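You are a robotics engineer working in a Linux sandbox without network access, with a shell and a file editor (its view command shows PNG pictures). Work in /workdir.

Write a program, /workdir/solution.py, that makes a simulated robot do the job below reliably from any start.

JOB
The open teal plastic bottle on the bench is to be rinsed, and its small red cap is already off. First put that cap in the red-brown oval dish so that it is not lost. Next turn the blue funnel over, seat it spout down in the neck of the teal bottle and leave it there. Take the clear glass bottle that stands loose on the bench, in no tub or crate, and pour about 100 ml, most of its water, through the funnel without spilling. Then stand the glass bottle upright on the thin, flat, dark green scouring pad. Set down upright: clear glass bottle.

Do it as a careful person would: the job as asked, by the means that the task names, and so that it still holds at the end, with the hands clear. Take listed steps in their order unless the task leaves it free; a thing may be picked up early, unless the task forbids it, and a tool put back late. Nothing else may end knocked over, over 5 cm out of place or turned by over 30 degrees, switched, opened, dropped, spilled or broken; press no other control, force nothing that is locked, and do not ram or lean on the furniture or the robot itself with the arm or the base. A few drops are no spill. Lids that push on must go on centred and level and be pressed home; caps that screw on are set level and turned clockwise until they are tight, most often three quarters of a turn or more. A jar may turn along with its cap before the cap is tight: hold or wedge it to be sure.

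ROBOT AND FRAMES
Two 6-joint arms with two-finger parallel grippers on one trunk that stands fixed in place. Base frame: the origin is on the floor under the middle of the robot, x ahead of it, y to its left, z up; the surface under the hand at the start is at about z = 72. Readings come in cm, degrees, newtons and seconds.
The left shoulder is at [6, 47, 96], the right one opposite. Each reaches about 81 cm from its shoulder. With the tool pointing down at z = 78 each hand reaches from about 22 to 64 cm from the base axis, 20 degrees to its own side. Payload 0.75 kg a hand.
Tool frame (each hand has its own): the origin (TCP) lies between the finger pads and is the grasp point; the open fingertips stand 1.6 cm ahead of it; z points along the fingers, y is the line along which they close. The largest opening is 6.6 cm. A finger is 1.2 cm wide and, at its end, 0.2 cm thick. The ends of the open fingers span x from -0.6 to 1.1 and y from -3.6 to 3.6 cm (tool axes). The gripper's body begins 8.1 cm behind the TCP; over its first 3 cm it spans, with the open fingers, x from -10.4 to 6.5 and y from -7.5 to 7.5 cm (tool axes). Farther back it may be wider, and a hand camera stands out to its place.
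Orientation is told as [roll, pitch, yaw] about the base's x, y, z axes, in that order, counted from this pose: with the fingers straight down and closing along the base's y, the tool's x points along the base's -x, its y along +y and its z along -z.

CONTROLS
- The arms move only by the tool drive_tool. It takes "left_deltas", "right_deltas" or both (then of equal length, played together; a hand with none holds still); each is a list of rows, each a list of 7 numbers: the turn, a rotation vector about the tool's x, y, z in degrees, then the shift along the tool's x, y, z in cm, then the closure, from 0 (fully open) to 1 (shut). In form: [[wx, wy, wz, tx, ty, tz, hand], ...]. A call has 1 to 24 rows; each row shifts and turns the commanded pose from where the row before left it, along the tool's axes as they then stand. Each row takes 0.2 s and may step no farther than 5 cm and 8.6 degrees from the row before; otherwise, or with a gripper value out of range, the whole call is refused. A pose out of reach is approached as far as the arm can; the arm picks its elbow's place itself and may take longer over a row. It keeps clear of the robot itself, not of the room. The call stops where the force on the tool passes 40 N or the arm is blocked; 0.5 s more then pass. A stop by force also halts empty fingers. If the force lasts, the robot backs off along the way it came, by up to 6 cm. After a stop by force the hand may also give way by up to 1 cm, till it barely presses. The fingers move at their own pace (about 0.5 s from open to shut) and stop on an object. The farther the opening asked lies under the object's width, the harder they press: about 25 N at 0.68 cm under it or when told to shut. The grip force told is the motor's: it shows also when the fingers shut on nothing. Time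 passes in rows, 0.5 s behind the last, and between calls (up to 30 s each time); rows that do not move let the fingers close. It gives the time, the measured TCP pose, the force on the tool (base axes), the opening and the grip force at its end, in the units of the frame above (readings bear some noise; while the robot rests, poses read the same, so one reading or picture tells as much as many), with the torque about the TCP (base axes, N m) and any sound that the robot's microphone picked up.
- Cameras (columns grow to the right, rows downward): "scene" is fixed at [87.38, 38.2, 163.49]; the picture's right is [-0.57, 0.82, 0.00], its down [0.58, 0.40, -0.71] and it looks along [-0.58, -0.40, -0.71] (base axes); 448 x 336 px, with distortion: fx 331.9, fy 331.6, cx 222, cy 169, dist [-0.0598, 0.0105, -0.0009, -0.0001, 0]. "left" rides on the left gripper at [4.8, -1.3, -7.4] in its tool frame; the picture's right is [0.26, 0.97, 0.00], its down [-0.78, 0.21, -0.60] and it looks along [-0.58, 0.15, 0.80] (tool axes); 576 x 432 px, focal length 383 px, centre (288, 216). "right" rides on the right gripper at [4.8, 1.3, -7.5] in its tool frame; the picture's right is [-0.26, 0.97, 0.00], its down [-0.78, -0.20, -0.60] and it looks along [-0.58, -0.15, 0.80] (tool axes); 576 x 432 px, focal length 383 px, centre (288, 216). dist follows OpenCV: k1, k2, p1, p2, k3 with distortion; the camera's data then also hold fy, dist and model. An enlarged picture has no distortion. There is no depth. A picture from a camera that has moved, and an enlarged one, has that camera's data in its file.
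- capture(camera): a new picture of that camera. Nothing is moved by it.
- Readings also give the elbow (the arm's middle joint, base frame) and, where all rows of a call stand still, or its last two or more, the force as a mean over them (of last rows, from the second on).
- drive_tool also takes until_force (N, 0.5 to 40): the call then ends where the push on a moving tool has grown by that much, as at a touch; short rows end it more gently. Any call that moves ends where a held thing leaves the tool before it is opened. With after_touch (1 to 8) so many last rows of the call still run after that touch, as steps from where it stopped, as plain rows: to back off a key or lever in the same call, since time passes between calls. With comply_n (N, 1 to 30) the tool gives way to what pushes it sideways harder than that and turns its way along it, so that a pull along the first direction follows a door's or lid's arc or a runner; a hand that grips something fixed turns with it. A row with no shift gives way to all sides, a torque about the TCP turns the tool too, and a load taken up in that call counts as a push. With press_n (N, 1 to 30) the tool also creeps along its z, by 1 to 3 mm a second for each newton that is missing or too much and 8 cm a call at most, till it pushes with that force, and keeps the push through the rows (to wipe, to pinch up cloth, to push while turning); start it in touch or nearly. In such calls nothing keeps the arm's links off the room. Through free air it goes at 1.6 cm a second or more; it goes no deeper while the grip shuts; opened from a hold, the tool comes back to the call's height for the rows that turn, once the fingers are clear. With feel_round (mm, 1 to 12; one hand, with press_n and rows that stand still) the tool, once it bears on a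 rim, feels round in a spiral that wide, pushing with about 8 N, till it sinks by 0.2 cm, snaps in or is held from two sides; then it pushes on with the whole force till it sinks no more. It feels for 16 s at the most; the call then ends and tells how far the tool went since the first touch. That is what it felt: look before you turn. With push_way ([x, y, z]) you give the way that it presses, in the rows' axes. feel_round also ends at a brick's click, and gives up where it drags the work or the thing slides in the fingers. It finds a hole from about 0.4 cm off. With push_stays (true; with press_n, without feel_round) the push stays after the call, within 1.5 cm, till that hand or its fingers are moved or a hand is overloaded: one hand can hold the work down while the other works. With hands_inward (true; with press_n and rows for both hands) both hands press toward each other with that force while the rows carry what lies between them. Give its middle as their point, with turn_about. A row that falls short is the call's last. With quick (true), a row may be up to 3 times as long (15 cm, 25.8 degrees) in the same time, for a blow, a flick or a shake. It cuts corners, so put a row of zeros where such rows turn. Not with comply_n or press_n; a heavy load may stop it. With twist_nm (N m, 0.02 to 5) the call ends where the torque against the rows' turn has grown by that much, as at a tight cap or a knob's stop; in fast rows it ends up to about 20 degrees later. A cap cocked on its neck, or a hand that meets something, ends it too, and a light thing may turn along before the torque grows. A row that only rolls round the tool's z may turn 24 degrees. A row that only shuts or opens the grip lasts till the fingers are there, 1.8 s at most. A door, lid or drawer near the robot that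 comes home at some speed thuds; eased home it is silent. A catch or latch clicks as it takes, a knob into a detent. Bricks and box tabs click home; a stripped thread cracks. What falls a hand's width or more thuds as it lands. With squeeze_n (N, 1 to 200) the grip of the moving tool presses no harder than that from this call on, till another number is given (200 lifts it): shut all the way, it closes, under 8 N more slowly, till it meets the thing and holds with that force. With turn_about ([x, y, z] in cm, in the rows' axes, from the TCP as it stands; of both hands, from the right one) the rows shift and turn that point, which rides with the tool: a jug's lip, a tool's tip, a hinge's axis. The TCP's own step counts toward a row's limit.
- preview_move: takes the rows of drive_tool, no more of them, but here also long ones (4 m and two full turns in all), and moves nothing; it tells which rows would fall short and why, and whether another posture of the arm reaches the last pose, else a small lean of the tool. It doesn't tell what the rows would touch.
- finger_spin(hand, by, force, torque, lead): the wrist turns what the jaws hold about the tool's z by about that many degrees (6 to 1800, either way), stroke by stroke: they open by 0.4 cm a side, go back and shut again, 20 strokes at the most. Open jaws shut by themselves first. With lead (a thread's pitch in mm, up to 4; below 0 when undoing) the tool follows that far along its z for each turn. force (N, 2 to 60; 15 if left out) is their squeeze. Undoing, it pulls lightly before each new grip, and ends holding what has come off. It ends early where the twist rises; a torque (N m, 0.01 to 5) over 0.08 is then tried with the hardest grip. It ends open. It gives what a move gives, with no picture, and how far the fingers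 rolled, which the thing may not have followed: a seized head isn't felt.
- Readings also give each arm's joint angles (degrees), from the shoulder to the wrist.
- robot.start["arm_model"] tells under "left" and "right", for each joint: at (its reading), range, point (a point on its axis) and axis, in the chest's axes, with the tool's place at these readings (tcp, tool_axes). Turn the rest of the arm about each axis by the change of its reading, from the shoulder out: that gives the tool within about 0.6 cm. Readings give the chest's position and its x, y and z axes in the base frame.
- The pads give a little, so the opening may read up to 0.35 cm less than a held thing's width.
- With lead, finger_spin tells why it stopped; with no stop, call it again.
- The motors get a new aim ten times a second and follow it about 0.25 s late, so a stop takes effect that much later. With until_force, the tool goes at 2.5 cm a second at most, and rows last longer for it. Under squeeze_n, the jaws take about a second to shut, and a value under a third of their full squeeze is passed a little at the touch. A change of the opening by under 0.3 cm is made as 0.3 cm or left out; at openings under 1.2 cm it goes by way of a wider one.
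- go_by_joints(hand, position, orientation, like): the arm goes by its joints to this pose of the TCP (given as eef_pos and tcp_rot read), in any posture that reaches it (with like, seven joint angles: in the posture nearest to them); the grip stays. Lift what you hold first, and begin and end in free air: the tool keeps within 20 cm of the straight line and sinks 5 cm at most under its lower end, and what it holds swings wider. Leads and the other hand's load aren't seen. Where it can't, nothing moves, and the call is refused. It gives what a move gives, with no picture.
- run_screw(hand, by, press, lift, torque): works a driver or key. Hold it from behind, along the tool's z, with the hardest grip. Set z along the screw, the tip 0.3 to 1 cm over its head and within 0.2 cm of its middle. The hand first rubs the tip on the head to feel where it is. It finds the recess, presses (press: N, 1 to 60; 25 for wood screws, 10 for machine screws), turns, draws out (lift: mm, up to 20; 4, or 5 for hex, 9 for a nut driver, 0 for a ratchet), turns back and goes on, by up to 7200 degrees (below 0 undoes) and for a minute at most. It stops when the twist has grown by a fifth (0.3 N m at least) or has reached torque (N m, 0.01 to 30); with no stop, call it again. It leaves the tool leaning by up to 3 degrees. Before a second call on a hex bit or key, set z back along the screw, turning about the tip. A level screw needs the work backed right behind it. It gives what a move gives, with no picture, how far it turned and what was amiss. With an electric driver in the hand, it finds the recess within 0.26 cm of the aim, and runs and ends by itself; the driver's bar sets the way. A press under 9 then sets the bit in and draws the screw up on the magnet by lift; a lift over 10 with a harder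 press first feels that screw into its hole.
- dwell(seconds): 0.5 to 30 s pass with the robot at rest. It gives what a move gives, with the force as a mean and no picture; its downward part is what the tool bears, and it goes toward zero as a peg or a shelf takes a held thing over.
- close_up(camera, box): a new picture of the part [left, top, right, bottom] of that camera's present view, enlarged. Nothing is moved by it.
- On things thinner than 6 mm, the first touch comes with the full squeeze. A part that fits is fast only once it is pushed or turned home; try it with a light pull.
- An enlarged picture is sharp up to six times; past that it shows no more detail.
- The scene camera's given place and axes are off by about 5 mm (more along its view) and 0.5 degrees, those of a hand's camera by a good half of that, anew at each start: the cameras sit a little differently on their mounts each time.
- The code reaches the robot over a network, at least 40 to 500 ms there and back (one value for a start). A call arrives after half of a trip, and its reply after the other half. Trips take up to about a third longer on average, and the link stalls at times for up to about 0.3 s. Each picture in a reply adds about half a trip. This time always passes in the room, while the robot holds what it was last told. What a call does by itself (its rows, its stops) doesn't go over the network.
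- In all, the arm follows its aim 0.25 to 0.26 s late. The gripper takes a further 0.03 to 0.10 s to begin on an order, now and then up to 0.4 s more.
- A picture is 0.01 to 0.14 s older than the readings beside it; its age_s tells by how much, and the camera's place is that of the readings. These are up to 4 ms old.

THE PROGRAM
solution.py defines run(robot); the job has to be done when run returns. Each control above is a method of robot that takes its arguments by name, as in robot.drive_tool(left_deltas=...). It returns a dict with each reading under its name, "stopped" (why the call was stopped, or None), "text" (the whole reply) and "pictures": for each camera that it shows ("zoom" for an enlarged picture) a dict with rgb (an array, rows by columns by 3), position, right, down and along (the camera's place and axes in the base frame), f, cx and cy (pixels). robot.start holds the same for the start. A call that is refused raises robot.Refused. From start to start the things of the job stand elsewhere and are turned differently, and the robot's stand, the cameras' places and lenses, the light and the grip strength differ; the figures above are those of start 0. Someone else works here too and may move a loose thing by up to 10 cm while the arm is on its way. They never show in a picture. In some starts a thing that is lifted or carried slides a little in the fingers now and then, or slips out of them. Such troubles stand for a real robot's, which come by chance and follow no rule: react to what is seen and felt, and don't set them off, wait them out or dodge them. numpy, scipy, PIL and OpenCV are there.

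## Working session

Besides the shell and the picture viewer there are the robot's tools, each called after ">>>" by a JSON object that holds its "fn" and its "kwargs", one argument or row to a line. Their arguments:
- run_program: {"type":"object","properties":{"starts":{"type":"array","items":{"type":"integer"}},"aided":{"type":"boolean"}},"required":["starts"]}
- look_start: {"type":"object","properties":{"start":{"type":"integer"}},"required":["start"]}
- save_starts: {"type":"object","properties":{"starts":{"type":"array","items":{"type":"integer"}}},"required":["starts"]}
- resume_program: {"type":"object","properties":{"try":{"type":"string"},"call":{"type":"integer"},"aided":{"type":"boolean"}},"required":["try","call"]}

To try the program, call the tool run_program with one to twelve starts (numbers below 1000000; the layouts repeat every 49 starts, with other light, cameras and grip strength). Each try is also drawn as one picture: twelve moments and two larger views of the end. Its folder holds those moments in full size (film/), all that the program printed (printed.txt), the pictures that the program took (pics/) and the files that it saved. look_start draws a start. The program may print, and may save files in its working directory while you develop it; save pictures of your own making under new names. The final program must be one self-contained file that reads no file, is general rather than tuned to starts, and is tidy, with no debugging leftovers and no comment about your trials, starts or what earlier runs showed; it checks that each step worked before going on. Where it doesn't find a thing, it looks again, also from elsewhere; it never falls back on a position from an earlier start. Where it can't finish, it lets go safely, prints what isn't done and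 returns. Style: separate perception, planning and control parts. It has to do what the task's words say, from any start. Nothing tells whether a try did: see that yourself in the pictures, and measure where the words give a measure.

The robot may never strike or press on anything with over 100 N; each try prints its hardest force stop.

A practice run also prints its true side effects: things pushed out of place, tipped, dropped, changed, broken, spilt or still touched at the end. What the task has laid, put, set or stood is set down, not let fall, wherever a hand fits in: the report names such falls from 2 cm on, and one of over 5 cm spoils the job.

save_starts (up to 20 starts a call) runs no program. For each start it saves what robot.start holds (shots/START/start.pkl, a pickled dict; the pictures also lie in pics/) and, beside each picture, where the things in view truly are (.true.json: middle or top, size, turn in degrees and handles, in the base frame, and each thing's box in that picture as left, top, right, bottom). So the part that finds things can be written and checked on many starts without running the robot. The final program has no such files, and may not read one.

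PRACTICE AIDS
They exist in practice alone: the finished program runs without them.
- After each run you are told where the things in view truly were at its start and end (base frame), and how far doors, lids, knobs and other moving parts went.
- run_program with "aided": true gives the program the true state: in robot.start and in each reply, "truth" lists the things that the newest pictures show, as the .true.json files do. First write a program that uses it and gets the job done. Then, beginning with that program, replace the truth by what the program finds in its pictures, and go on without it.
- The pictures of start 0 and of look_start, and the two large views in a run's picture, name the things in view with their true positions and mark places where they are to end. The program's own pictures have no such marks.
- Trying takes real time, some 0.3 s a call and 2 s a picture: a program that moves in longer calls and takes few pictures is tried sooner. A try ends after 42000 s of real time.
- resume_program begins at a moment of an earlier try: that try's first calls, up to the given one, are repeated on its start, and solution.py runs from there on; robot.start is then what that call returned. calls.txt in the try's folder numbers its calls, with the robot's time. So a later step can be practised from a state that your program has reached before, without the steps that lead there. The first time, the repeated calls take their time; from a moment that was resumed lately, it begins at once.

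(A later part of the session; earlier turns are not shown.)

```bash
cd /workdir && cat src/look.py src/arm.py
```

```text
class Failed(Exception):
    """A step that cannot be done."""


class Missed(Exception):
    """A step that did not come off and may be tried again."""


class Station:
    """The two arms with their cameras, and the room as these have shown it."""

    LOOKOUTS = {"left": [(40, 20), (46, 42), (48, 5), (30, 30), (57, 26), (32, 0)],
                "right": [(44, -20), (46, -42), (52, -6), (30, -32), (58, -28), (32, -8)]}

    def __init__(self, robot):
        self.robot, self.room = robot, Room()
        self.left, self.right = Arm(robot, "left"), Arm(robot, "right")
        self.other = {self.left: self.right, self.right: self.left}
        self.planner = {arm: Planner(arm, other, self.room) for arm, other in self.other.items()}
        self.scene = View(robot.start["pictures"]["scene"])
        self.standing = list(THINGS)

    def hand_view(self, arm, past_load=False):
        picture = self.robot.capture(camera=arm.side)["pictures"][arm.side]
        screens = [apply(arm.pose, body) for body in finger_bodies(arm.gap)]
        if past_load and arm.load:
            screens += [apply(arm.pose @ arm.hold, body) for body in arm.load.patch.bodies]
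        return View(picture, arm, screens)

    def scene_view(self):
        return View(self.robot.capture(camera="scene")["pictures"]["scene"])

    def scene_close_up(self, point, half):
        """An enlarged view of about `half` cm round a point."""
        u, v = self.scene.project(point)
        high = np.clip(half * self.scene.f / np.linalg.norm(point - self.scene.eye), 30, self.scene.height / 2)
        wide = high * self.scene.width / self.scene.height
        u, v = np.clip(u, wide, self.scene.width - wide), np.clip(v, high, self.scene.height - high)
        box = [int(a) for a in (u - wide, v - high, u + wide, v + high)]
        return View(self.robot.close_up(camera="scene", box=box)["pictures"]["zoom"])

    def take_in(self, view):
        """Update the room from a view; returns the sightings."""
        found = {}
        for thing in self.standing:
            seen = spot(view, thing, self.room.haunts(thing))
            if seen:
                found[thing] = seen
                self.room.note(thing, seen)
                for body in thing.patch.bodies:
                    view.screen(apply(seen.T, body), 1)
        return found

    @staticmethod
    def go(arm, planning, speed=3.0):
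        """Travel as `planning` lays out from where the arm is; returns the plan's label, or None if there is no way."""
        for _ in range(4):
            plan = planning()
            if plan is None:
                return None
            with suppress(FellShort):
                if np.abs(arm.q - plan.path).max() > 1.5:
                    arm.follow(plan.path, speed)
                if np.abs(arm.q - plan.path[-1]).max() < 25:
                    arm.ahead = list(plan.line[:0:-1 - len(plan.line) // 8])
                    return plan.label
        raise Stopped(arm, "the planned posture was not reached")

    def visit(self, arm, options):
        """Travel to the best of some poses for the empty or idle hand; False if there is no way."""
        return self.go(arm, lambda: self.planner[arm].choose(options, fine=False)) is not None

    def rest(self, arm):
        """Take an empty hand out of the way, to its own side."""
        if arm.load is None and all(distance(arm.pose, T)[0] > 3 for T in rest_poses(arm)):
            self.visit(arm, [(0, [T], T) for T in rest_poses(arm)])

    def aim(self, arm, points, best_range, best_dip, skip, tried, apart=10):
        """Bring a hand's camera to a view of some points, `apart` cm or more from the poses tried, and add it to these."""
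        options = self.planner[arm].viewpoints(points, best_range, best_dip, skip)
        reached = self.visit(arm, [o for o in options if all(distance(o[2], T)[0] > apart for T in tried)])
        tried.append(arm.pose)
        return reached

    def look_out(self, arm, number):
        """Take a high view of one part of the bench."""
        options = self.planner[arm].viewpoints([[*self.LOOKOUTS[arm.side][number], BENCH]], 52, 95)
        self.visit(arm, [o for o in options if o[2][2, 3] > TALL + 3])
        return self.hand_view(arm)

    def survey(self):
        """Find the things, and the parts of the bench to keep away from."""
        views = [self.look_out(arm, number) for number in (0, 1) for arm in self.other] + [self.scene_view()]
        for view in views:
            self.take_in(view)
        for thing in THINGS:
            if thing not in self.room.poses:
                views += self.hunt(thing)
        self.room.set_clutter(find_clutter(views, Room.CELLS, self.room.poses))

    def hunt(self, thing):
        """Search the whole bench for a thing with the free hands; returns the views taken."""
        self.room.doubts[thing] = 200.0
        views = []
        for number, arm in product((2, 3, 4, 5, 0, 1), self.other):
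            if arm.load is None:
                views.append(self.look_out(arm, number))
                if thing in self.take_in(views[-1]):
                    return views
        raise Failed(f"the {thing.name} cannot be found")

    def inspect(self, arm, thing):
        """Find a thing afresh from close by."""
        tried = []
        for attempt in range(5):
            if attempt == 3:
                self.hunt(thing)
            elif attempt:
                self.take_in(self.scene_view())
            self.rest(self.other[arm])
            T = self.room.poses[thing]
            points = apply(T, thing.patch.outline(np.eye(4), apply(inverse(T), arm.kin.shoulder), 12)[0])
            if self.aim(arm, points, 40 if attempt in (1, 2) else 32, 75, [thing], tried):
                seen = self.take_in(self.hand_view(arm, past_load=True)).get(thing)
                if seen:
                    self.room.doubts[thing] = max(self.room.doubts[thing], seen.doubt)
                    self.room.note(thing, seen)
                    return
        raise Failed(f"the {thing.name} cannot be made out")

    def look_at_load(self, arm):
        """See how the load lies in the fingers now; returns the view and the load's pose."""
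        view = self.hand_view(arm)
        slide = slide_seen(view, arm.load, arm.pose @ arm.hold)
        if slide is None:  # it has slid far, and as far as its neck if the fingers have closed further
            slide = (16.0 if arm.gap < arm.width - 0.8 else 11.0) - arm.grip_height
        arm.hold = arm.hold @ pose(np.eye(3), -slide * UP)
        return view, arm.pose @ arm.hold

    def measure(self, observer, first, second, earlier=()):
        """The offset from a point on one thing to a point on another, as offset_between gives it."""
        middle = (apply(first[1], 5 * UP) + apply(*second[1:])) / 2
        return offset_between([self.hand_view(observer), self.scene_close_up(middle, 20), *earlier], first, second, 4.5)

    def observe(self, arm, errand, tried, apart=10):
        """Bring the other hand to a view of the load and its goal."""
        held, place = apply(arm.pose @ arm.hold, 5 * UP), apply(self.room.poses[errand.target], errand.goal)
        points = np.linspace(held, place + 0.3 * (place - held), 5)
        return self.aim(self.other[arm], points, 14 + np.linalg.norm(points[-1] - points[0]), 65, [errand.target], tried, apart)

    def relate(self, arm, errand, earlier=()):
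        """Measure with the other hand from the load to its goal, and move the target to match; returns the offset or None."""
        held, there = arm.pose @ arm.hold, self.room.poses[errand.target]
        offset = self.measure(self.other[arm], (arm.load, held, errand.point), (errand.target, there, errand.goal), earlier)
        if offset:
            self.room.shift(errand.target, apply(held, errand.point) + offset.vector - apply(there, errand.goal))
        return offset

    def seen_again(self, thing, seen, within, moved=0.0):
        """Whether the camera of a sighting, which has stood still since, shows the thing at that place, or `moved` from it."""
        T = shifted(seen.T, moved)
        again = track(self.hand_view(seen.view.hand) if seen.view.hand else self.scene_close_up(T[:3, 3], 28), thing, T, 1.0)
        return again is not None and distance(again.T, T)[0] < within * max(seen.range / 35, 1.0)
# ========================================================================================================================
# Control
# ========================================================================================================================

class Stopped(Exception):
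    """An arm's move was cut short."""

    def __init__(self, arm, why):
        super().__init__(why)
        self.arm = arm


class FellShort(Stopped):
    """The arm could not take a pose on its way."""


class Dropped(Stopped):
    """The thing in the hand is gone."""


class Arm:
    """One arm: follows paths by rows, and trims out the sag and stiction that its readings show."""

    PLAY = np.array([0.12, 0.8, 0.35, 0.1, 0.2, 0.1])  # degrees by which friction holds a joint off its aim
    OPENING = 6.6

    def __init__(self, robot, side):
        self.robot, self.side = robot, side
        self.kin = Kinematics(robot.start["arm_model"][side], np.array(robot.start["chest position"]))
        self._read(robot.start)
        self.mount = inverse(self.pose) @ View(robot.start["pictures"][side]).frame
        self.command, self.closure = self.pose.copy(), 0.0
        self.sag = np.zeros(6)  # degrees by which the joints lie off their aims, friction aside
        self.load, self.hold = None, None  # the thing in the hand, and its pose in the tool's frame
        self.width = 0.0  # the gap of the fingers on that thing
        self.ahead = []  # postures that it is planned to take

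    @property
    def grip_height(self):
        """How far above its foot the load is held."""
        return inverse(self.hold)[2, 3]

    def _read(self, reply):
        self.pose = pose_from_reading(reply[self.side + "_eef_pos"], reply[self.side + "_tcp_rot"])
        self.q = np.array(reply[self.side + "_joint angles"])[Kinematics.JOINTS]
        self.gap = reply[self.side + "_finger_gap"]
        self.time = reply["time"]

    def _aim(self):
        """The joint angles that the present command stands for."""
        q = self.kin.nearest(self.command, self.q, margin=-20.0)
        return self.q if q is None or np.abs(q - self.q).max() > 12 else q

    def _drive(self, poses, closures=None, **options):
        """Send one row for each pose, and raise Stopped if the arm does not get through them."""
        rows, before = [], self.command
        for k, T in enumerate(poses):
            step, before = inverse(before) @ T, T
            closure = self.closure if closures is None else closures[k]
            rows.append([float(a) for a in (*rotvec(step[:3, :3]), *step[:3, 3], closure)])
        for k in range(0, len(rows), 24):
            reply = self.robot.drive_tool(**{self.side + "_deltas": rows[k:k + 24]}, **options)
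            self._read(reply)
            last = min(k + 24, len(rows)) - 1
            self.command, self.closure = poses[last], rows[last][6]
            short = "out of reach" in reply["text"]
            if reply["stopped"] or short:
                self.command = self.kin.forward(self.q - short * self.sag)
            if self.load and self.closure == 1.0 and self.gap < 0.5 * self.width:
                raise Dropped(self, f"the {self.load.name} slipped out of the hand")
            if reply["stopped"]:
                raise Stopped(self, reply["stopped"])
            if short:
                raise FellShort(self, "a pose was out of reach")
        lag = self.q - self._aim()
        self.sag = np.clip(self.sag, lag - self.PLAY, lag + self.PLAY)

    def follow(self, path, speed=3.0, **options):
        """Run through joint waypoints, at most `speed` cm a row, with a soft start and end."""
        corners = np.vstack([self._aim(), path])
        fine = np.vstack([np.linspace(a, b, 2 + int(np.abs(b - a).max() / 0.5)) for a, b in zip(corners, corners[1:])])
        _, _, tcp, R = self.kin.frames(fine)
        shift = np.linalg.norm(np.diff(tcp, axis=0), axis=1)
        twist = np.degrees(np.linalg.norm(np.diff(R, axis=0), axis=(1, 2)) / np.sqrt(2))
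        joint = np.abs(np.diff(fine, axis=0)).max(axis=1)
        run = np.r_[0, np.cumsum(np.maximum(np.maximum(shift, twist / 2.2), joint / 2.5) / speed + 1e-9)]
        count = int(np.ceil(run[-1]))
        pace = np.ones(count) if count < 3 else np.r_[0.3, 0.7, np.ones(count - 2), 0.7, 0.3]
        marks = np.cumsum(pace) / pace.sum() * run[-1]
        joints = np.stack([np.interp(marks, run, column) for column in fine.T], -1)
        first, *others = (self.kin.forward(q) for q in joints)
        self._drive(straight(self.command, first, 2.8) + others, **options)

    def _step(self, poses, speed, rise=True, **options):
        """Run through poses with each joint led by its friction. Without `rise`, the shoulder is not asked to lift."""
        path, q = [], self.q
        for T in poses:
            goal = self.kin.nearest(T, q, margin=0.0)
            if goal is None or np.abs(goal - q).max() > 60:
                raise FellShort(self, "a pose is out of reach")
            goal[1] = goal[1] if rise else max(goal[1], q[1])
            need, q = goal - q, goal
            lead = np.where(np.abs(need) > 0.12, np.sign(need) * self.PLAY - self.sag, self._aim() - self.q)
            path.append(goal + np.clip(lead, -4, 4))
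        was = self.q
        self.follow(path, speed, **options)
        went = self.q - was
        self.sag = np.where(went * np.sign(need) > 0.25, self.q - self._aim() + np.sign(went) * self.PLAY, self.sag)

    def glide(self, T, speed=1.5, within=0.2, stride=3.0, **options):
        """Go straight to T, by the readings and not just by the command."""
        poses = straight(self.pose, T, stride / 2)
        for k in range(0, len(poses), 2):
            self._step(poses[k:k + 2], speed, **options)
        for _ in range(4):
            shift, twist = distance(self.pose, T)
            if shift < within and twist < 7 * within:
                break
            self._step([T], speed, **options)

    def shift(self, by, speed=1.5, within=1.0, **options):
        self.glide(shifted(self.pose, by), speed, within, **options)

    def lower(self, T):
        """Go down to T, or to a touch. Friction can feign a touch, so it has to be felt twice at one height."""
        touches = [np.inf]
        while len(touches) < 2 or touches[-1] < touches[-2] - 0.3:
            try:
                return self._step(straight(self.pose, T, 1.0), 0.4, rise=False, until_force=8)
            except Dropped:
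                raise
            except Stopped:
                touches.append(self.pose[2, 3])

    def sink(self, T):
        """Go down to T in short steps, and give up where the tool is held up; returns the height that is left."""
        heights = [np.inf, np.inf, self.pose[2, 3] - T[2, 3]]
        while 0.3 < heights[-1] < heights[-3] - 0.25:
            self._step([shifted(T, max(heights[-1] - 0.9, 0) * UP)], 0.5)
            heights.append(self.pose[2, 3] - T[2, 3])
        return heights[-1]

    def set_opening(self, *widths, **options):
        closures = [float(np.clip(1 - width / self.OPENING, 0, 1)) for width in widths]
        self._drive([self.command] * len(widths), closures, **options)

    def wait(self, seconds):
        self._drive([self.command] * max(1, round(seconds / 0.2)))
```

```bash
cd /workdir && cat src/see.py src/cam.py
```

```text
def ring(height, a, b=None, squareness=2.0, count=48):
    """Points on a level circle, ellipse or rounded rectangle with the half axes a and b."""
    t = np.linspace(0, 2 * np.pi, count, endpoint=False)
    c, s = np.cos(t), np.sin(t)
    x, y = np.sign(c) * np.abs(c) ** (2 / squareness), np.sign(s) * np.abs(s) ** (2 / squareness)
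    return np.c_[a * x, (a if b is None else b) * y, np.full(count, float(height))]


def solid(*rings):
    """A convex body, given by its level sections."""
    return np.vstack([ring(*r) for r in rings])


def horizon(points, eye):
    """Corners of a convex body's outline as seen from `eye`, and the outward normals of the edges that follow them."""
    d = points - eye
    d /= np.linalg.norm(d, axis=1, keepdims=True)
    middle = unit(d.mean(0))
    u = unit(np.cross(middle, [0.3, 0.5, 0.81]))
    flat = np.c_[d @ u, d @ np.cross(middle, u)] / np.maximum(d @ middle, 0.02)[:, None]
    order = cv2.convexHull((flat * 1000).astype(np.float32), returnPoints=False)[:, 0]
    normals = np.cross(d[order], np.roll(d[order], -1, 0))
    normals /= np.linalg.norm(normals, axis=1, keepdims=True) + 1e-15
    return points[order], normals * -np.sign(normals @ middle)[:, None]


class Patch:
    """A region of one colour: the union of some convex bodies."""

    def __init__(self, colour, *bodies):
        self.colour, self.bodies = colour, bodies

    def outline(self, T, eye, count):
        """About `count` points spread along the outline, and the outward directions there."""
        hulls = [horizon(apply(T, body), eye) for body in self.bodies]
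        runs = [np.r_[0, np.cumsum(np.linalg.norm(np.cross(np.roll(p, -1, 0) - p, p - eye), axis=1))] for p, _ in hulls]
        step = sum(run[-1] for run in runs) / count
        points, normals = [], []
        for k, ((corners, outward), run) in enumerate(zip(hulls, runs)):
            at = np.interp(np.arange(0, run[-1], step), run, np.arange(len(run)))
            edge = np.minimum(at.astype(int), len(corners) - 1)
            p = corners[edge] + (at - edge)[:, None] * (np.roll(corners, -1, 0) - corners)[edge]
            beside = p + 0.08 * outward[edge] - eye
            free = np.ones(len(p), bool)
            for _, other in hulls[:k] + hulls[k + 1:]:
                free &= (beside @ other.T).max(1) > 0
            points.append(p[free])
            normals.append(outward[edge][free])
        return np.vstack(points), np.vstack(normals)


class Band(Patch):
    """The near half of a strip round a cylinder: a label on clear glass. Unless it is `whole`, it has no lower edge."""

    def __init__(self, colour, radius, low, high, whole=True):
        super().__init__(colour)
        self.radius, self.low, self.high, self.whole = radius, low, high, whole

    def outline(self, T, eye, count):
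        x, y, _ = apply(inverse(T), eye)
        facing, half = np.arctan2(y, x), np.arccos(min(self.radius / np.hypot(x, y), 0.99))
        around = facing + half * np.linspace(-0.75, 0.75, count // 4)
        upward = np.linspace(self.low + 0.3, self.high - 0.3, count // 4)
        borders = [(around, self.high, 1), (facing + half, upward, 0), (facing - half, upward, 0)]
        points, edges, ways = [], [], []
        for a, heights, up in borders + [(around, self.low, -1)] * self.whole:
            a, heights = np.broadcast_arrays(a, heights)
            out = np.c_[np.cos(a), np.sin(a), 0 * a]
            points.append(self.radius * out + heights[:, None] * UP)
            edges.append(np.cross(UP, out) if up else 0 * out + UP)
            ways.append(0 * out + up * UP if up else out)
        points, edges, ways = apply(T, np.vstack(points)), np.vstack(edges) @ T[:3, :3].T, np.vstack(ways) @ T[:3, :3].T
        normals = np.cross(edges, points - eye)
        normals /= np.linalg.norm(normals, axis=1, keepdims=True)
        return points, normals * np.sign(np.sum(normals * ways, 1))[:, None]


class Thing:
    """What the program knows of a thing. Its frame lies in the middle of its foot, z up.

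    `patch` is how it looks and `balls` the room that it takes. `yaws` are the turns in which to search for it,
    and `enough` is the share of its outline that has to be seen."""

    def __init__(self, name, patch, balls, height, yaws=(0,), enough=0.55, mass=0.0):
        self.name, self.patch, self.balls, self.height = name, patch, np.array(balls, float), height
        self.yaws, self.enough, self.mass = yaws, enough, mass


def balls_round(height, a, b, radius, count):
    return [(*p, radius) for p in ring(height, a, b, count=count)]


def balls_upright(*heights_and_radii):
    return [(0, 0, height, radius) for height, radius in heights_and_radii]


RED = Colour((-14, -8, 7, 11), (100, 135), (35, 55))
RED_BROWN = Colour((-2, 3, 14, 19), (80, 115), (20, 35))
BLUE = Colour((200, 210, 250, 262), (25, 55))
TEAL = Colour((156, 166, 196, 206), (30, 60), (8, 16), too_vivid=(185, 235))
DARK_GREEN = Colour((100, 118, 163, 172), (30, 50))
YELLOW_GREEN = Colour((35, 41, 120, 135), (85, 125), (30, 50))
PALE_YELLOW_GREEN = Colour((29, 36, 125, 140), (35, 65), (25, 40))
CUSHION = Colour((230, 245, 345, 355), (20, 40), (5, 12))
GEAR_COLOURS = Colour((-20, -10, 20, 26), (140, 170)), Colour((140, 150, 240, 250), (130, 160))

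CAP = Thing("red cap", Patch(RED, solid((0, 1.77), (2.6, 1.64), (2.8, 1.54))),
            balls=[(0, 0, 1.4, 2.0)], height=2.8, enough=0.72)
DISH = Thing("oval dish", Patch(RED_BROWN, solid((0, 6.8, 3.4, 2.8), (2.8, 8.4, 4.8, 2.8))),
             balls=balls_round(1.7, 7.4, 4.0, 1.3, 16), height=3.0, yaws=range(0, 180, 20))
FUNNEL = Thing("funnel", Patch(BLUE, solid((0, 5.75), (0.7, 5.75)), solid((0.7, 5.42), (7.56, 0.78)),
                               solid((7.56, 0.78), (12.5, 0.57))),
               balls=balls_round(0.9, 4.8, 4.8, 1.1, 12) + balls_upright((2.6, 3.4), (6, 1.6), (9, 0.9), (11.8, 0.7)),
               height=12.5)
BOTTLE = Thing("teal bottle", Patch(TEAL, solid((0, 4.1, 3.2, 2.6), (0.8, 4.4, 3.5, 2.6), (16.4, 4.4, 3.5, 2.6),
                                                (17.9, 3.75, 3.1, 2.6), (22.3, 1.73)),
                                    solid((22.3, 1.73), (23.1, 1.51)), solid((23.1, 1.51), (24.5, 1.51))),
               balls=balls_upright(*product((3, 6, 9, 12, 15), [4.6]), (19.5, 3.0), (22.5, 2.0), (24.8, 1.9)),
               height=24.5, yaws=(0, 45, 90, 135))
GLASS = Thing("glass bottle", Band(YELLOW_GREEN, 2.95, 3.1, 6.66),
              balls=balls_upright(*product((2.5, 5, 7.5, 10, 13, 16), [3.2]), (19, 2.2), (21.5, 1.9)),
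              height=22.8, enough=0.42, mass=0.5)
PAD = Thing("scouring pad", Patch(DARK_GREEN, solid((0, 6.25, 4.4, 30), (0.5, 6.25, 4.4, 30))),
            balls=[(0, 0, 0, 0.5)], height=0.5, yaws=range(0, 180, 20))
THINGS = (BOTTLE, GLASS, FUNNEL, DISH, CAP, PAD)


def finger_bodies(gap):
    """The two fingers as convex bodies in the tool's frame."""
    corners = np.array([(-0.3, 0, 1.7), (1.15, 0, 1.7), (-0.3, 0.35, 1.7), (1.15, 0.35, 1.7),
                        (-1.3, 0, -4), (2.6, 0, -4), (-1.3, 2.4, -4), (2.6, 2.4, -4), (-1.6, 0, -7), (2.6, 0, -7)])
    return [(corners + [0, gap / 2 - 0.08, 0]) * [1, side, 1] for side in (1, -1)]


class Sighting:
    """A thing's pose as one view shows it; `support` is the share of its outline in view that lies on an edge."""

    def __init__(self, T, view, support, in_view):
        self.T, self.view, self.support, self.in_view = T, view, support, in_view
        self.range = np.linalg.norm(T[:3, 3] - view.eye)
        self.doubt = 1.3 if view.hand is None else 0.4 + 0.05 * self.range


def search(view, thing, places, turns, keep):
    """The likeliest poses among these places and turns, by the thing's colour inside and outside its outline."""
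    likeness = view.likeness(thing.patch.colour)
    tiles = np.round((places - places.mean(0)) / 12.0)
    found = []
    for tile in np.unique(tiles, axis=0):
        here = places[np.all(tiles == tile, axis=1)]
        for R in turns:
            points, normals = thing.patch.outline(pose(R, here.mean(0)), view.eye, 64)
            points, middle = points - here.mean(0), points.mean(0) - here.mean(0)
            tinted = view.sample(likeness, here[:, None] + (points[::4] + middle) / 2).mean(1)
            tinted += view.sample(likeness, here[:, None] + (points - 0.4 * normals)[::2]).mean(1)
            some = here[tinted > 0.1]
            if len(some):
                at = some[:, None] + points
                shown = view.sample(view.open, at)
                inner, outer = view.sample(likeness, at - 0.4 * normals), view.sample(likeness, at + 0.7 * normals)
                core = view.sample(likeness, (at + some[:, None] + middle) / 2)
                score = np.sum(shown * (0.8 * inner + 0.2 * core - 0.7 * outer), 1) / (shown.sum(1) + 0.15 * len(points))
                found.append((score.max(), pose(R, some[score.argmax()])))
    best = []
    for score, T in sorted(found, key=lambda a: -a[0]):
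        if score > 0.12 and len(best) < keep and all(distance(T, other)[0] > 4 for other in best):
            best.append(T)
    return best


def edges_near(view, colour, points, normals, reach):
    """How far along the normals (pixels) the colour ends, and how clearly."""
    scale = np.linalg.norm(points - view.eye, axis=1) / view.f
    step = max(0.25, reach / 12)
    width = max(3, round(1.5 / step))
    t = step * np.arange(-12 - width, 13 + width)
    line = points[:, None] + normals[:, None] * (scale[:, None] * t)[..., None]
    total = np.cumsum(view.sample(view.likeness(colour), line), 1)
    inner = (total[:, width:-width] - total[:, :-2 * width]) / width
    outer = (total[:, 2 * width:] - total[:, width:-width]) / width
    t = t[width:-width]
    shown = view.sample(view.open, line)
    shown = shown[:, :-2 * width] * shown[:, 2 * width:] > 0.98
    strength = (inner - outer) * shown
    best = np.argmax(strength * (1 - 0.4 * (t / reach) ** 2), 1)
    rows = np.arange(len(points))
    if reach > 3:
        return t[best] + step / 2, strength[rows, best]
    rgb = view.sample(view.smooth, line)
    contrast = np.linalg.norm(rgb[:, width + 2:2 - width] - rgb[:, width - 2:-2 - width], axis=-1)
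    sharp = np.argmax(contrast * (np.abs(t - t[best][:, None]) < 2.1), 1)
    return t[sharp], strength[rows, best]


def fit(view, thing, start, slack=(3.0, 1.5, 4.0), reach=1.5):
    """Fit a thing's outline to a view. `slack` is how far it may be from `start`: across and along its axis (cm), and in tilt."""
    T, middle = start, [0, 0, thing.height / 2]
    (across, along, tilt), axes = slack, start[:3, :3]
    prior = 1 / np.array([across, across, along, *np.radians([tilt, tilt, 30.0 if len(thing.yaws) > 1 else 0.01])])
    widest = reach * view.f / np.linalg.norm(apply(T, middle) - view.eye)
    for pixels in [r for r in (48, 24, 24, 12, 12, 6, 6) if r < max(1.5 * widest, 7)] + [3, 3]:
        centre = apply(T, middle)
        points, normals = thing.patch.outline(T, view.eye, 160)
        offset, strength = edges_near(view, thing.patch.colour, points, normals, pixels)
        gain = view.f / np.linalg.norm(points - view.eye, axis=1)
        J = (np.c_[normals @ axes, np.cross(points - centre, normals) @ axes] * gain[:, None])[strength > 0.3]
        e, shown = offset[strength > 0.3], view.shows(points)
        if len(e) < 8:
            return Sighting(T, view, 0.0, shown.mean())
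        moved = np.r_[(centre - apply(start, middle)) @ axes, np.radians(rotvec(axes.T @ T[:3, :3]))]
        x = np.zeros(6)
        for spread in (pixels, pixels / 2, pixels / 3, pixels / 4, pixels / 4):
            w = 0.1 / (pixels / 4) ** 2 / (1 + ((e - J @ x) / spread) ** 2)
            x = np.linalg.solve(J.T @ (J * w[:, None]) + np.diag(prior ** 2), J.T @ (w * e) - prior ** 2 * moved)
        R = axes @ from_rotvec(np.degrees(moved[3:] + x[3:]))
        T = pose(R, centre + axes @ x[:3] - R @ middle)
    tolerance = 1.2 + 0.04 * np.linalg.norm(J[:, :3], axis=1)
    return Sighting(T, view, np.sum(np.abs(e - J @ x) < tolerance) / max(shown.sum(), 1), shown.mean())


def spot(view, thing, places):
    """A sighting of a thing that stands on the bench at one of the places, or None."""
    slack = (3.0, 0.6, 1.0) if view.hand is None else (3.0, 2.0, 4.0)
    seen = [fit(view, thing, T, slack) for T in search(view, thing, places, [about_z(yaw) for yaw in thing.yaws], 3)]
    seen = [s for s in seen if s.support > thing.enough and s.in_view > 0.55 and abs(s.T[2, 3] - BENCH) < 1.5 + 0.07 * s.range]
    return max(seen, key=lambda s: s.support, default=None)


def track(view, thing, T, spread, tilt=4.0):
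    """A sighting of a thing within about `spread` cm of where it is expected, or None."""
    steps = np.linspace(-spread, spread, 17)
    across = np.stack(np.meshgrid(steps, steps), -1).reshape(-1, 2) @ view.frame[:3, :2].T
    along = spread * unit(T[:3, 3] - view.eye)
    starts = [start for depth in (0, -0.6, 0.6)
              for start in search(view, thing, T[:3, 3] + depth * along + across, [T[:3, :3]], 1)]
    seen = [fit(view, thing, start, (spread, spread, tilt), reach) for start in starts + [T] for reach in (0.5, 1.2)]
    seen = [s for s in seen if s.support > 0.45 and s.in_view > 0.1 and distance(s.T, T)[0] < 2 * spread + 0.03 * s.range]
    return max(seen, key=lambda s: s.support - 0.02 * distance(s.T, T)[0] / spread, default=None)


def near_wall(view, T, radius, heights, angles):
    """A table of points on a cylinder about the z axis of T, in that frame; the angles count from the side facing the camera."""
    x, y, _ = apply(inverse(T), view.eye)
    z, angle = np.meshgrid(heights, np.arctan2(y, x) + angles, indexing="ij")
    return np.stack([radius * np.cos(angle), radius * np.sin(angle), z], -1)


def slide_seen(view, thing, T):
    """How far a held thing has slid towards its foot since it was at T, or None if that cannot be seen.

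    It shows in where the glass bottle's label or the funnel's spout ends. The cap has no room to slide."""
    slides = np.arange(4.5, -4.5, -0.025)
    if thing is GLASS:
        strip, lines = near_wall(view, T, GLASS.patch.radius, GLASS.patch.high - slides, np.linspace(-0.7, 0.7, 40)), 40
    elif thing is FUNNEL:
        strip, lines = near_wall(view, T, 0.57, FUNNEL.height - slides, 0.0) + np.linspace([0, -1.2, 0], [0, 1.2, 0], 25), 5
    else:
        return 0.0
    colour = np.sort(view.sample(view.likeness(thing.patch.colour), apply(T, strip)), 1)[:, -lines:].mean(1)
    total = np.cumsum(colour)
    edge = (total[12:-24] - total[:-36]) / 12 - (total[36:] - total[12:-24]) / 24
    return slides[12 + edge.argmax()] if edge.max() > 0.4 else None


def glass_offset(view, T):
    """By how much the held glass bottle lies off the pose T, in that frame, as the top of its label shows."""
    hem = Thing(GLASS.name, Band(PALE_YELLOW_GREEN, GLASS.patch.radius, 5.2, GLASS.patch.high, whole=False), GLASS.balls, 15.6)
    seen = max((fit(view, hem, T, (0.5, 0.5, 0.1), reach) for reach in (0.15, 0.3, 0.6)), key=lambda s: s.support)
    return (inverse(T) @ seen.T)[:3, 3]


Offset = namedtuple("Offset", "vector pairs")


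def offset_between(views, first, second, spread):
    """From a point on one thing to a point on another, each given as (thing, expected pose, point), by the views that show both.

    The error in a camera's place cancels in this, and so does its tilt where the teal bottle shows the vertical.
    Returns the offset with each such view's two sightings, or None."""
    weight, total, pairs, plumb = np.zeros((3, 3)), np.zeros(3), [], second[0] is BOTTLE
    for view in views:
        a = track(view, *first[:2], spread, tilt=6.0)
        b = track(view, *second[:2], spread, tilt=0.5 if plumb and view.hand is None else 6.0)
        if a and b:
            level = turn_onto(b.T[:3, 2], UP) if plumb else np.eye(3)
            start, end = apply(a.T, first[2]), apply(b.T, second[2])
            ray = level @ unit(end - view.eye)
            W = min(a.support, b.support) ** 2 * (np.eye(3) - (1 - (5 / b.range) ** 2) * np.outer(ray, ray))
            weight, total = weight + W, total + W @ level @ (end - start)
            pairs.append((a, b))
    return Offset(np.linalg.solve(weight, total), pairs) if pairs else None


def parallax(offset):
    """The widest angle between the views that went into an offset."""
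    rays = np.array([unit(seen.T[:3, 3] - seen.view.eye) for seen, _ in offset.pairs])
    return np.degrees(np.arccos(min(np.abs(rays @ rays.T).min(), 1.0)))


def cap_in_dish(view, dish):
    """A sighting of the cap on the floor of the dish, against which it stands out by its brightness alone, or None."""
    floor = apply(dish, np.vstack([ring(0.5, a, a / 2) for a in (2, 4, 6)]))
    dark = np.median(view.sample(view.hsv[2], floor[:, None])[view.shows(floor)]) if view.shows(floor).any() else 255.0
    bright = Colour((-14, -8, 12, 16), (80, 110), (1.2 * dark, 1.45 * dark))
    top = Thing(CAP.name, Patch(bright, solid((2.6, 1.64), (2.8, 1.56))), CAP.balls, CAP.height)
    places = apply(dish, bench_grid((-6, 6.1), (-3, 3.1), 0.4).reshape(-1, 3) + (0.4 - BENCH) * UP)
    seen = [fit(view, top, T, (1.0, 0.7, 4.0), 0.5) for T in search(view, top, places, [dish[:3, :3]], 2)]
    return max((s for s in seen if s.support > 0.45 and s.in_view > 0.5), key=lambda s: s.support, default=None)


def bench_grid(xs, ys, step):
    """A table of points on the bench."""
    return np.stack(np.meshgrid(np.arange(*xs, step), np.arange(*ys, step), BENCH, indexing="ij"), -1)[:, :, 0]


def find_clutter(views, cells, poses):
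    """The bench cells that every view of them shows covered by crates or tubs, which are large and strongly coloured.

    `poses` are those of the job's things, which do not count."""
    seen, bare = np.zeros(cells.shape[:2], bool), np.zeros(cells.shape[:2], bool)
    for view in views:
        for thing, T in poses.items():
            view.screen(apply(T, np.vstack(thing.patch.bodies or [solid((0, 3), (thing.height, 2))])), 8 if view.hand else 3)
        gear = np.zeros_like(view.open)
        for colour in GEAR_COLOURS:
            vivid = cv2.morphologyEx(np.uint8(view.likeness(colour) * view.open > 0.5), cv2.MORPH_OPEN, np.ones((3, 3), np.uint8))
            for contour in cv2.findContours(vivid, cv2.RETR_EXTERNAL, cv2.CHAIN_APPROX_SIMPLE)[0]:
                if cv2.contourArea(cv2.convexHull(contour)) > (0.06 * view.f) ** 2:
                    cv2.fillConvexPoly(gear, cv2.convexHull(contour), 1.0)
        shown, covered = view.shows(cells), view.sample(gear, cells) > 0.5
        seen |= shown & covered
        bare |= shown & ~covered & (view.sample(cv2.blur(view.likeness(CUSHION), (9, 9)), cells) < 0.2)
    for T in poses.values():
        bare |= np.linalg.norm(cells - T[:3, 3], axis=-1) < 10
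    taken = cv2.morphologyEx(np.uint8(seen & ~bare & (cells[..., 0] > BENCH_EDGE)), cv2.MORPH_OPEN, np.ones((3, 3), np.uint8))
    _, blobs = cv2.connectedComponents(taken)
    return taken * (np.bincount(blobs.ravel()) > 25)[blobs]
# ========================================================================================================================
# Perception
# ========================================================================================================================

BENCH, BENCH_EDGE = 72.0, 20.0  # the height of its top, and how far ahead it begins


def ramp(x, a, b):
    return np.clip((x - a) / (b - a), 0.0, 1.0)


class Colour:
    """A range of hue (degrees), saturation and brightness (0 to 255), with soft borders."""

    def __init__(self, hue, saturation, brightness=(12, 25), too_vivid=(300, 301)):
        self.hue, self.saturation, self.brightness, self.too_vivid = hue, saturation, brightness, too_vivid

    def likeness(self, h, s, v):
        a, b, c, d = self.hue
        h = b + wrap(h - b)
        vivid = ramp(s, *self.too_vivid) * ramp(v, 30, 60)
        return ramp(h, a, b) * ramp(h, d, c) * ramp(s, *self.saturation) * ramp(v, *self.brightness) * (1 - vivid)


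class View:
    """A picture with its camera; `frame` takes camera axes (right, down, along) to the base frame."""

    def __init__(self, picture, hand=None, screens=()):
        self.rgb = np.ascontiguousarray(picture["rgb"], np.uint8)
        axes = np.array([picture["right"], picture["down"], picture["along"]], float).T
        self.frame = pose(Rotation.from_matrix(axes).as_matrix(), picture["position"])
        self.eye = self.frame[:3, 3]
        self.f = float(picture["f"])
        self.K = np.array([[self.f, 0, picture["cx"]], [0, picture.get("fy", self.f), picture["cy"]], [0, 0, 1]], float)
        self.dist = np.array(picture.get("dist", np.zeros(5)), float)
        self.height, self.width = self.rgb.shape[:2]
        self.hand = hand
        self.smooth = cv2.GaussianBlur(self.rgb.astype(np.float32), (0, 0), 0.7)
        h, s, v = np.moveaxis(cv2.cvtColor(self.smooth, cv2.COLOR_RGB2HSV), -1, 0)
        self.hsv = h, 255 * s, v
        self.maps = {}
        self.open = np.ones((self.height, self.width), np.float32)
        for points in screens:
            self.screen(points)

    def project(self, points):
        """Pixels of points; those behind or far beside the camera land far outside the picture."""
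        p = apply(inverse(self.frame), points)
        depth = np.maximum(p[..., 2], 1e-3)
        x, y = p[..., 0] / depth, p[..., 1] / depth
        shrink = np.minimum(1.0, 20.0 / np.maximum(np.hypot(x, y), 1e-9))
        x, y = x * shrink, y * shrink
        if self.dist.any():
            k1, k2, p1, p2, _ = self.dist
            r2 = np.minimum(x * x + y * y, 1.5)
            gain = 1 + k1 * r2 + k2 * r2 * r2
            x, y = x * gain + 2 * p1 * x * y + p2 * (r2 + 2 * x * x), y * gain + p1 * (r2 + 2 * y * y) + 2 * p2 * x * y
        return np.stack([self.K[0, 0] * x + self.K[0, 2] - 0.5, self.K[1, 1] * y + self.K[1, 2] - 0.5], -1)

    def screen(self, points, margin=3):
        """Mark the part of the picture that a convex body hides."""
        hull = cv2.convexHull(np.round(self.project(points)).astype(np.int32))
        cv2.fillConvexPoly(self.open, hull, 0.0)
        cv2.polylines(self.open, [hull], True, 0.0, 2 * margin + 1)

    def likeness(self, colour):
        if colour not in self.maps:
            self.maps[colour] = colour.likeness(*self.hsv).astype(np.float32)
        return self.maps[colour]

    def sample(self, image, points):
        """Values of an image of this view at a table of points; zero outside the picture."""
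        uv = self.project(points).astype(np.float32)
        return cv2.remap(image, uv[..., 0], uv[..., 1], cv2.INTER_LINEAR)

    def shows(self, points):
        return self.sample(self.open, np.reshape(points, (-1, 1, 3))).reshape(np.shape(points)[:-1]) > 0.99
```

```bash
cd /workdir && cat src/plan.py
```

```text
# ========================================================================================================================
# Planning
# ========================================================================================================================

TALL = BENCH + 36.0  # no other gear on the bench stands higher
EASY_LIFT, HARD_LIFT = 10.8, 12.0  # N m on a shoulder: up to the first it surely rises, past the second it may stall
STAND = np.array([17.0, 83.0])  # front and top of the robot's own stand
HAND_BALLS = np.array([(0, 0, -10.5, 3.0), (0, 4.8, -9.8, 2.7), (0, -4.8, -9.8, 2.7), (4.4, 0, -8.6, 2.2),
                       (-4.5, 0, -10.8, 2.5), (-8.2, 0, -10.4, 2.6), (0, 0, -14.5, 3.6), (0, 0, -19, 3.8)])
FINGER_BALLS = np.array([(0.4, 0.1, 0.6, 0.9), (0.5, 0.7, -2.2, 1.5), (0.6, 1.2, -5.5, 2.1)])


class Kinematics:
    """Closed-form kinematics of one arm: waist, shoulder, elbow and a roll-pitch-roll wrist."""

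    JOINTS = [0, 1, 3, 4, 5, 6]

    def __init__(self, model, chest):
        T, points, axes = np.eye(4), [], []
        for j in self.JOINTS:
            point, axis = np.array(model["point"][j]), model["axis"][j]
            points.append(apply(T, point))
            axes.append(T[:3, :3] @ axis)
            R = turn(axis, -model["at"][j])
            T = T @ pose(R, point - R @ point)
        self.shoulder = points[1] + chest
        self.upper = points[2] - points[1]
        self.fore = np.linalg.norm(points[4] - points[2])
        self.hand = np.linalg.norm(apply(T, model["tcp"]) - points[4])
        self.sign = np.sign([axis[np.argmax(np.abs(axis))] for axis in axes])
        self.limits = np.array(model["range"])[self.JOINTS]

    def frames(self, q):
        """Elbow, wrist, and the tool's position and axes, for joint angles of shape (..., 6)."""
        q = np.moveaxis(np.asarray(q, float) * self.sign, -1, 0)
        R = about_z(q[0]) @ about_y(q[1])
        elbow = self.shoulder + R @ self.upper
        R = R @ about_y(q[2])
        wrist = elbow + self.fore * R[..., 2]
        R = R @ about_z(q[3]) @ about_y(q[4]) @ about_z(q[5])
        return elbow, wrist, wrist + self.hand * R[..., 2], R

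    def forward(self, q):
        _, _, tcp, R = self.frames(q)
        return pose(R, tcp)

    def burden(self, q, load):
        """The torque (N m) that the arm's own weight and a load (kg) put on the shoulder."""
        elbow, wrist, tcp, _ = self.frames(q)
        lever = sum(mass * (point - self.shoulder) for mass, point in ((0.96, elbow), (1.01, wrist), (0.41 + load, tcp)))
        return 0.0981 * np.sum(lever * about_z(np.asarray(q, float)[..., 0] * self.sign[0])[..., 0], -1)

    def solutions(self, T, margin=2.0):
        """The joint angles (none, one or two sets) that put the tool at T."""
        x, y, h = T[:3, 3] - self.hand * T[:3, 2] - self.shoulder
        upper, span = np.linalg.norm(self.upper), np.sqrt(x * x + y * y + h * h)
        if not 8.0 < span < upper + self.fore - 0.8:
            return []
        lean = np.degrees(np.arctan2(self.upper[0], self.upper[2]))
        rise = np.degrees(np.arccos((upper ** 2 + span ** 2 - self.fore ** 2) / (2 * upper * span)))
        bend = np.degrees(np.arccos((span ** 2 - upper ** 2 - self.fore ** 2) / (2 * upper * self.fore)))
        waist = np.degrees(np.arctan2(y, x))
        shoulder = np.degrees(np.arctan2(np.hypot(x, y), h)) - rise - lean
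        elbow = bend + lean
        W = (about_z(waist) @ about_y(shoulder + elbow)).T @ T[:3, :3]
        roll = np.degrees(np.arctan2(W[1, 2], W[0, 2]))
        pitch = np.degrees(np.arccos(np.clip(W[2, 2], -1, 1)))
        spin = np.degrees(np.arctan2(W[2, 1], -W[2, 0]))
        found = []
        for wrist in ((roll, pitch, spin), (roll + 180, -pitch, spin + 180)):
            q = wrap(np.array((waist, shoulder, elbow) + wrist) * self.sign)
            if np.all(q > self.limits[:, 0] + margin) and np.all(q < self.limits[:, 1] - margin):
                found.append(q)
        return found

    def nearest(self, T, like, margin=2.0):
        found = self.solutions(T, margin)
        return min(found, key=lambda q: np.abs(q - like).sum()) if found else None


def moved_balls(T, balls):
    return np.c_[apply(T, balls[:, :3]), balls[:, 3]]


class Room:
    """Where the things are believed to be, and which parts of the bench are taken by other gear."""

    STEP = 2.0
    CELLS = bench_grid((0, 110), (-90, 90), STEP)
    REACH = bench_grid((16, 77), (-58, 56), 1.0).reshape(-1, 3)

    def __init__(self):
        self.poses, self.doubts = {}, {}
        self.riders = {}  # for a thing: the thing that sits on it, and its pose there
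        self.set_clutter(np.ones(self.CELLS.shape[:2], np.uint8))

    def set_clutter(self, taken):
        self.free = np.minimum(cv2.distanceTransform(1 - taken, cv2.DIST_L2, 5), 50) * self.STEP

    def put(self, thing, T, doubt):
        self.poses[thing], self.doubts[thing] = T, doubt
        if thing in self.riders:
            rider, seat = self.riders[thing]
            self.put(rider, T @ seat, doubt)

    def seat(self, rider, base, seat):
        self.riders[base] = rider, seat
        self.put(base, self.poses[base], 1.5)

    def shift(self, thing, by):
        """Move a thing, with what it sits on or carries."""
        base = next((base for base, (rider, _) in self.riders.items() if rider is thing), thing)
        self.put(base, shifted(self.poses[base], by), 1.5)

    def place(self, thing):
        return self.poses[thing][:3, 3]

    def haunts(self, thing):
        """The places on the bench where a thing may be by now."""
        if thing not in self.poses:
            return self.REACH
        return self.REACH[np.linalg.norm(self.REACH - self.place(thing), axis=1) < 14 + self.doubts[thing]]

    def free_spots(self, thing):
        """Places between the two arms where a thing could stand well clear of all else, the best first."""
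        spots, balls = bench_grid((28, 60), (-24, 25), 4.0).reshape(-1, 3), self.balls([thing])
        clear = np.minimum((cdist(spots[:, :2], balls[:, :2]) - balls[:, 3]).min(1), self.clutter_gap(spots) - 5)
        merit = np.minimum(clear, 14) - np.linalg.norm(spots - [44, 0, BENCH], axis=1) / 5
        return [spots[k] for k in np.argsort(-merit)[:20] if clear[k] > 8]

    def note(self, thing, seen):
        """Take a sighting of a thing on the bench into account, if it is the best so far or the thing has been moved."""
        T = pose(turn_onto(seen.T[:3, 2], UP) @ seen.T[:3, :3], [*seen.T[:2, 3], BENCH])
        moved = thing in self.poses and distance(T, self.poses[thing])[0] > 1.6 * (seen.doubt + self.doubts[thing])
        if moved or seen.doubt <= self.doubts.get(thing, np.inf):
            self.put(thing, T, seen.doubt)

    def balls(self, skip=()):
        return np.vstack([np.zeros((0, 4))] + [moved_balls(T, t.balls) for t, T in self.poses.items() if t not in skip])

    def clutter_gap(self, points):
        index = np.moveaxis((points[..., :2] - self.CELLS[0, 0, :2]) / self.STEP, -1, 0)
        return np.hypot(map_coordinates(self.free, index, order=1, mode="nearest"), np.maximum(points[..., 2] - TALL, 0))


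def arm_balls(arm, q, loaded=True):
    """Balls round the arm, its hand and its load, for a table of joint angles: centres and radii."""
    fingers = FINGER_BALLS + [0, arm.gap / 2, 0, 0]
    balls = [HAND_BALLS, fingers, fingers * [1, -1, 1, 1]]
    if loaded and arm.load:
        balls.append(moved_balls(arm.hold, arm.load.balls))
    balls = np.vstack(balls)
    elbow, wrist, tcp, R = arm.kin.frames(q)
    links = [elbow + share * (wrist - elbow) for share in np.linspace(0, 0.84, 6)]
    centres = np.concatenate([np.stack(links, 1), tcp[:, None] + balls[:, :3] @ np.swapaxes(R, 1, 2)], 1)
    return centres, np.r_[np.full(len(links), 4.0), balls[:, 3]]


def rest_poses(arm):
    return [pose(tool_axes(0, 90), arm.kin.shoulder + [ahead, 0, 22]) for ahead in (22, 28)]


Plan = namedtuple("Plan", "cost path line label")  # the path leads to the first posture of the line


class Planner:
    """Chooses postures and paths for one arm among the things, the clutter and the other arm."""

    WANTED = np.array([4.0, 4.0, 2.0, 3.0, 7.0])  # cm from: things, other arm, bench, stand, clutter
    NEEDED = np.array([0.2, 1.0, -1.0, 0.0, -1.0])

    def __init__(self, arm, other, room):
        self.arm, self.other, self.room, self.kin = arm, other, room, arm.kin

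    def _other_balls(self, ahead=True):
        """Balls round the other arm; with `ahead`, also round its load and along the line that it is about to follow."""
        centres, radii = arm_balls(self.other, np.vstack([self.other.q, *self.other.ahead * ahead]), ahead)
        return np.c_[centres.reshape(-1, 3), np.tile(radii, len(centres))]

    def gaps(self, q, skip=()):
        """The least clearance from each kind of obstacle over a table of joint angles."""
        centres, radii = arm_balls(self.arm, np.atleast_2d(q))
        x, z = centres[..., 0], centres[..., 2]
        found = []
        for balls in (self.room.balls((*skip, self.arm.load, self.other.load)), self._other_balls()):
            apart = cdist(centres.reshape(-1, 3), balls[:, :3]) - balls[:, 3]
            found.append(apart.min(1, initial=50.0).reshape(x.shape))
        found += [z - BENCH, np.hypot(np.maximum(x - STAND[0], 0), np.maximum(z - STAND[1], 0)), self.room.clutter_gap(centres)]
        return np.array([(gap - radii).min() for gap in found])

    def hidden(self, eye, points, skip):
        """The share of the points that things or the other arm hide from an eye."""
        balls = np.vstack([self.room.balls((*skip, self.other.load)), self._other_balls(False)])
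        ways = points - eye
        along = np.clip((balls[:, :3] - eye) @ ways.T / np.sum(ways ** 2, 1), 0, 0.9)
        miss = np.linalg.norm(eye + along[..., None] * ways - balls[:, None, :3], axis=-1)
        return np.mean(np.any(miss < balls[:, 3:], 0))

    def _joint_line(self, first, poses):
        """The postures that follow these poses from a first one without a jump, or None."""
        line = [first]
        for T in poses:
            q = self.kin.nearest(T, line[-1])
            if q is None or np.abs(q - line[-1]).max() > 22:
                return None
            line.append(q)
        return np.array(line)

    def _strain(self, line, fine, lifted):
        """A cost for a joint near its limit, a full stretch, a heavy lift and, in fine work, a straight wrist."""
        room = np.minimum(line - self.kin.limits[:, 0], self.kin.limits[:, 1] - line).min()
        return (3 * ramp(room, 15, 3) ** 2 + 6 * ramp(line[:, 2].min(), 65, 35) ** 2
                + 5 * max(self.kin.burden(line, lifted).max() - EASY_LIFT, 0) ** 2
                + fine * 5 * ramp(np.abs(line[:, 4]).min(), 28, 5) ** 2)

    def lines(self, options, skip, fine, lifted):
        """For options (cost, key poses, label): the feasible ones as (cost, joint line, label), best first."""
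        found = []
        for cost, keys, label in options:
            starts = self.kin.solutions(keys[0])
            if not starts or not self.kin.solutions(keys[-1]):
                continue
            poses = [T for a, b in zip(keys, keys[1:]) for T in straight(a, b, 2.0)]
            for line in filter(lambda line: line is not None, (self._joint_line(q, poses) for q in starts)):
                gaps = self.gaps(line, skip)
                if np.all(gaps > self.NEEDED):
                    crowding = 10 * np.sum(ramp(gaps, self.WANTED, self.NEEDED) ** 2)
                    travel = np.abs(line[0] - self.arm.q).sum() / 200 + 0.5 * (line[0, 4] * self.arm.q[4] < 0)
                    found.append((cost + crowding + travel + self._strain(line, fine, lifted), line, label))
        return sorted(found, key=lambda a: a[0])

    def _exits(self, q, waist):
        """This posture, others above it and drawn back from it, and one swung round to this angle of the waist."""
        T = self.kin.forward(q)
        back = unit((self.kin.shoulder - T[:3, 3]) * [1, 1, 0])
        ways = [rise * UP + pull for rise in (0, 6, 12, 20, 28, 36) for pull in (0 * back, 10 * back, 20 * back, -8 * T[:3, 2])]
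        postures = [self.kin.nearest(shifted(T, way), q) for way in ways[1:]]
        return [q, np.r_[waist, q[1:]]] + [a for a in postures if a is not None and abs(a[0] - q[0]) < 50]

    def _leg(self, a, b, least, upright):
        """Whether the straight way between two postures keeps the clearances, and the load upright and light enough."""
        q = np.linspace(a, b, 3 + int(np.abs(b - a).max() / 2.5))
        if upright < 180 and (self.kin.frames(q)[3] @ self.arm.hold[:3, 2])[:, 2].min() < np.cos(np.radians(upright)):
            return False
        if self.arm.load and b[1] < a[1] - 1:
            burdens = self.kin.burden(np.vstack([self.arm.q, q]), self.arm.load.mass)
            if burdens.max() > max(burdens[0] + 0.2, HARD_LIFT):
                return False
        return np.all(self.gaps(q[::5]) >= least) and np.all(self.gaps(q) >= least)

    def route(self, goal, care, upright):
        """Joint waypoints to a posture, or None.

        `care` is the share of the wanted clearance that is kept, and `upright` how far the load may lean on the way."""
        start, wanted = self.arm.q, self.NEEDED + care * (self.WANTED - self.NEEDED)
        at_start, at_goal = (np.minimum(self.gaps(q) - 0.4, wanted) for q in (start, goal))
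        outs = [q for q in self._exits(start, goal[0]) if self._leg(start, q, at_start, upright)]
        ins = [q for q in self._exits(goal, start[0]) if self._leg(q, goal, at_goal, upright)]
        paths = [np.array([start, a, b, goal]) for a in outs for b in ins]
        paths.sort(key=lambda path: np.linalg.norm(np.diff(path, axis=0) * [1, 1, 1, 0.4, 0.4, 0.2], axis=1).sum())
        for least in (wanted, np.minimum(at_start, at_goal)):
            for path in paths:
                if self._leg(path[1], path[2], least, upright):
                    return path[1:]
        return None

    def choose(self, options, skip=(), fine=True, lifted=0.0, then=None):
        """A plan for the best option that can be reached from here, or None.

        `lifted` is the mass that has to be raised along an option, and `then` plans what is to follow it."""
        weighed, viable = [], []
        for cost, line, label in self.lines(options, skip, fine, lifted):
            if len(weighed) < 12 and all(np.abs(line[0] - q).max() > 18 for q in weighed):
                weighed.append(line[0])
                sequel = then(line[-1], label) if then else Plan(0.0, None, None, None)
                viable += [(cost + sequel.cost, line, label)] if sequel else []
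        leans = (30, 50) if self.arm.load is GLASS else (180,)
        for concession, (care, upright) in enumerate(product((1.0, 0.4), leans)):
            for cost, line, label in sorted(viable, key=lambda a: a[0]):
                path = self.route(line[0], care, upright)
                if path is not None:
                    return Plan(cost + 2 * concession, path, line, label)
        return None

    def holding(self, thing, grip, q):
        """A planner for this arm as it would be at q, with a thing in this grip."""
        arm = copy(self.arm)
        arm.q, arm.load, arm.hold = q, thing, centred(inverse(grip))
        return Planner(arm, self.other, self.room)

    def finding(self, thing, place):
        """A planner for this arm as it would be with both hands empty and at rest, and a thing standing at a place."""
        arms, room = [copy(self.arm), copy(self.other)], copy(self.room)
        for arm in arms:
            arm.q, arm.ahead, arm.load, arm.gap = arm.kin.solutions(rest_poses(arm)[0])[0], [], None, arm.OPENING
        room.poses = {**room.poses, thing: pose(np.eye(3), place)}
        return Planner(*arms, room)

    def placings(self, place, ways):
        """Options that take the load along these ways about a place."""
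        return [(cost, [shifted(T, place) @ inverse(self.arm.hold) for T in keys], label) for cost, keys, label in ways]

    def pickings(self, thing, grips):
        """Options that take up a thing by these grips."""
        T = self.room.poses[thing]
        return [(cost, [T @ shifted(grip, stations[0]), T @ grip, shifted(T @ grip, 7 * UP)], (grip, stations))
                for cost, grip, stations in grips]

    def plan_carry(self, errand):
        """A plan to bring the load to the start of one of the errand's ways."""
        options = self.placings(apply(self.room.poses[errand.target], errand.goal), errand.ways)
        return self.choose(options, errand.skip, lifted=errand.lifted)

    def plan_pick(self, errand):
        """A plan to take up the errand's thing such that it can then be brought to its goal."""
        def then(q, label):
            return self.holding(errand.thing, label[0], q).plan_carry(errand)

        return self.choose(self.pickings(errand.thing, errand.grips), [errand.thing], lifted=errand.thing.mass, then=then)

    def viewpoints(self, points, best_range, best_dip, skip=()):
        """Options that aim the hand's camera at the middle of some points."""
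        past_fingers = unit([0.4, -0.3, 1] if self.arm.load else [0, -0.22, 1])
        for azimuth, steeper, farther in product(range(-120, 121, 15), (0, 15, -15, -30), (0, 6, 12, 20, 30)):
            R = tool_axes(azimuth, best_dip + steeper)
            T = pose(R, np.mean(points, 0) - R @ apply(self.arm.mount, (best_range + farther) * past_fingers))
            if self.kin.solutions(T):
                blocked = self.hidden(apply(T, self.arm.mount[:3, 3]), np.array(points), skip)
                yield 15 * blocked + farther / 5 + abs(steeper) / 15, [T], T
```

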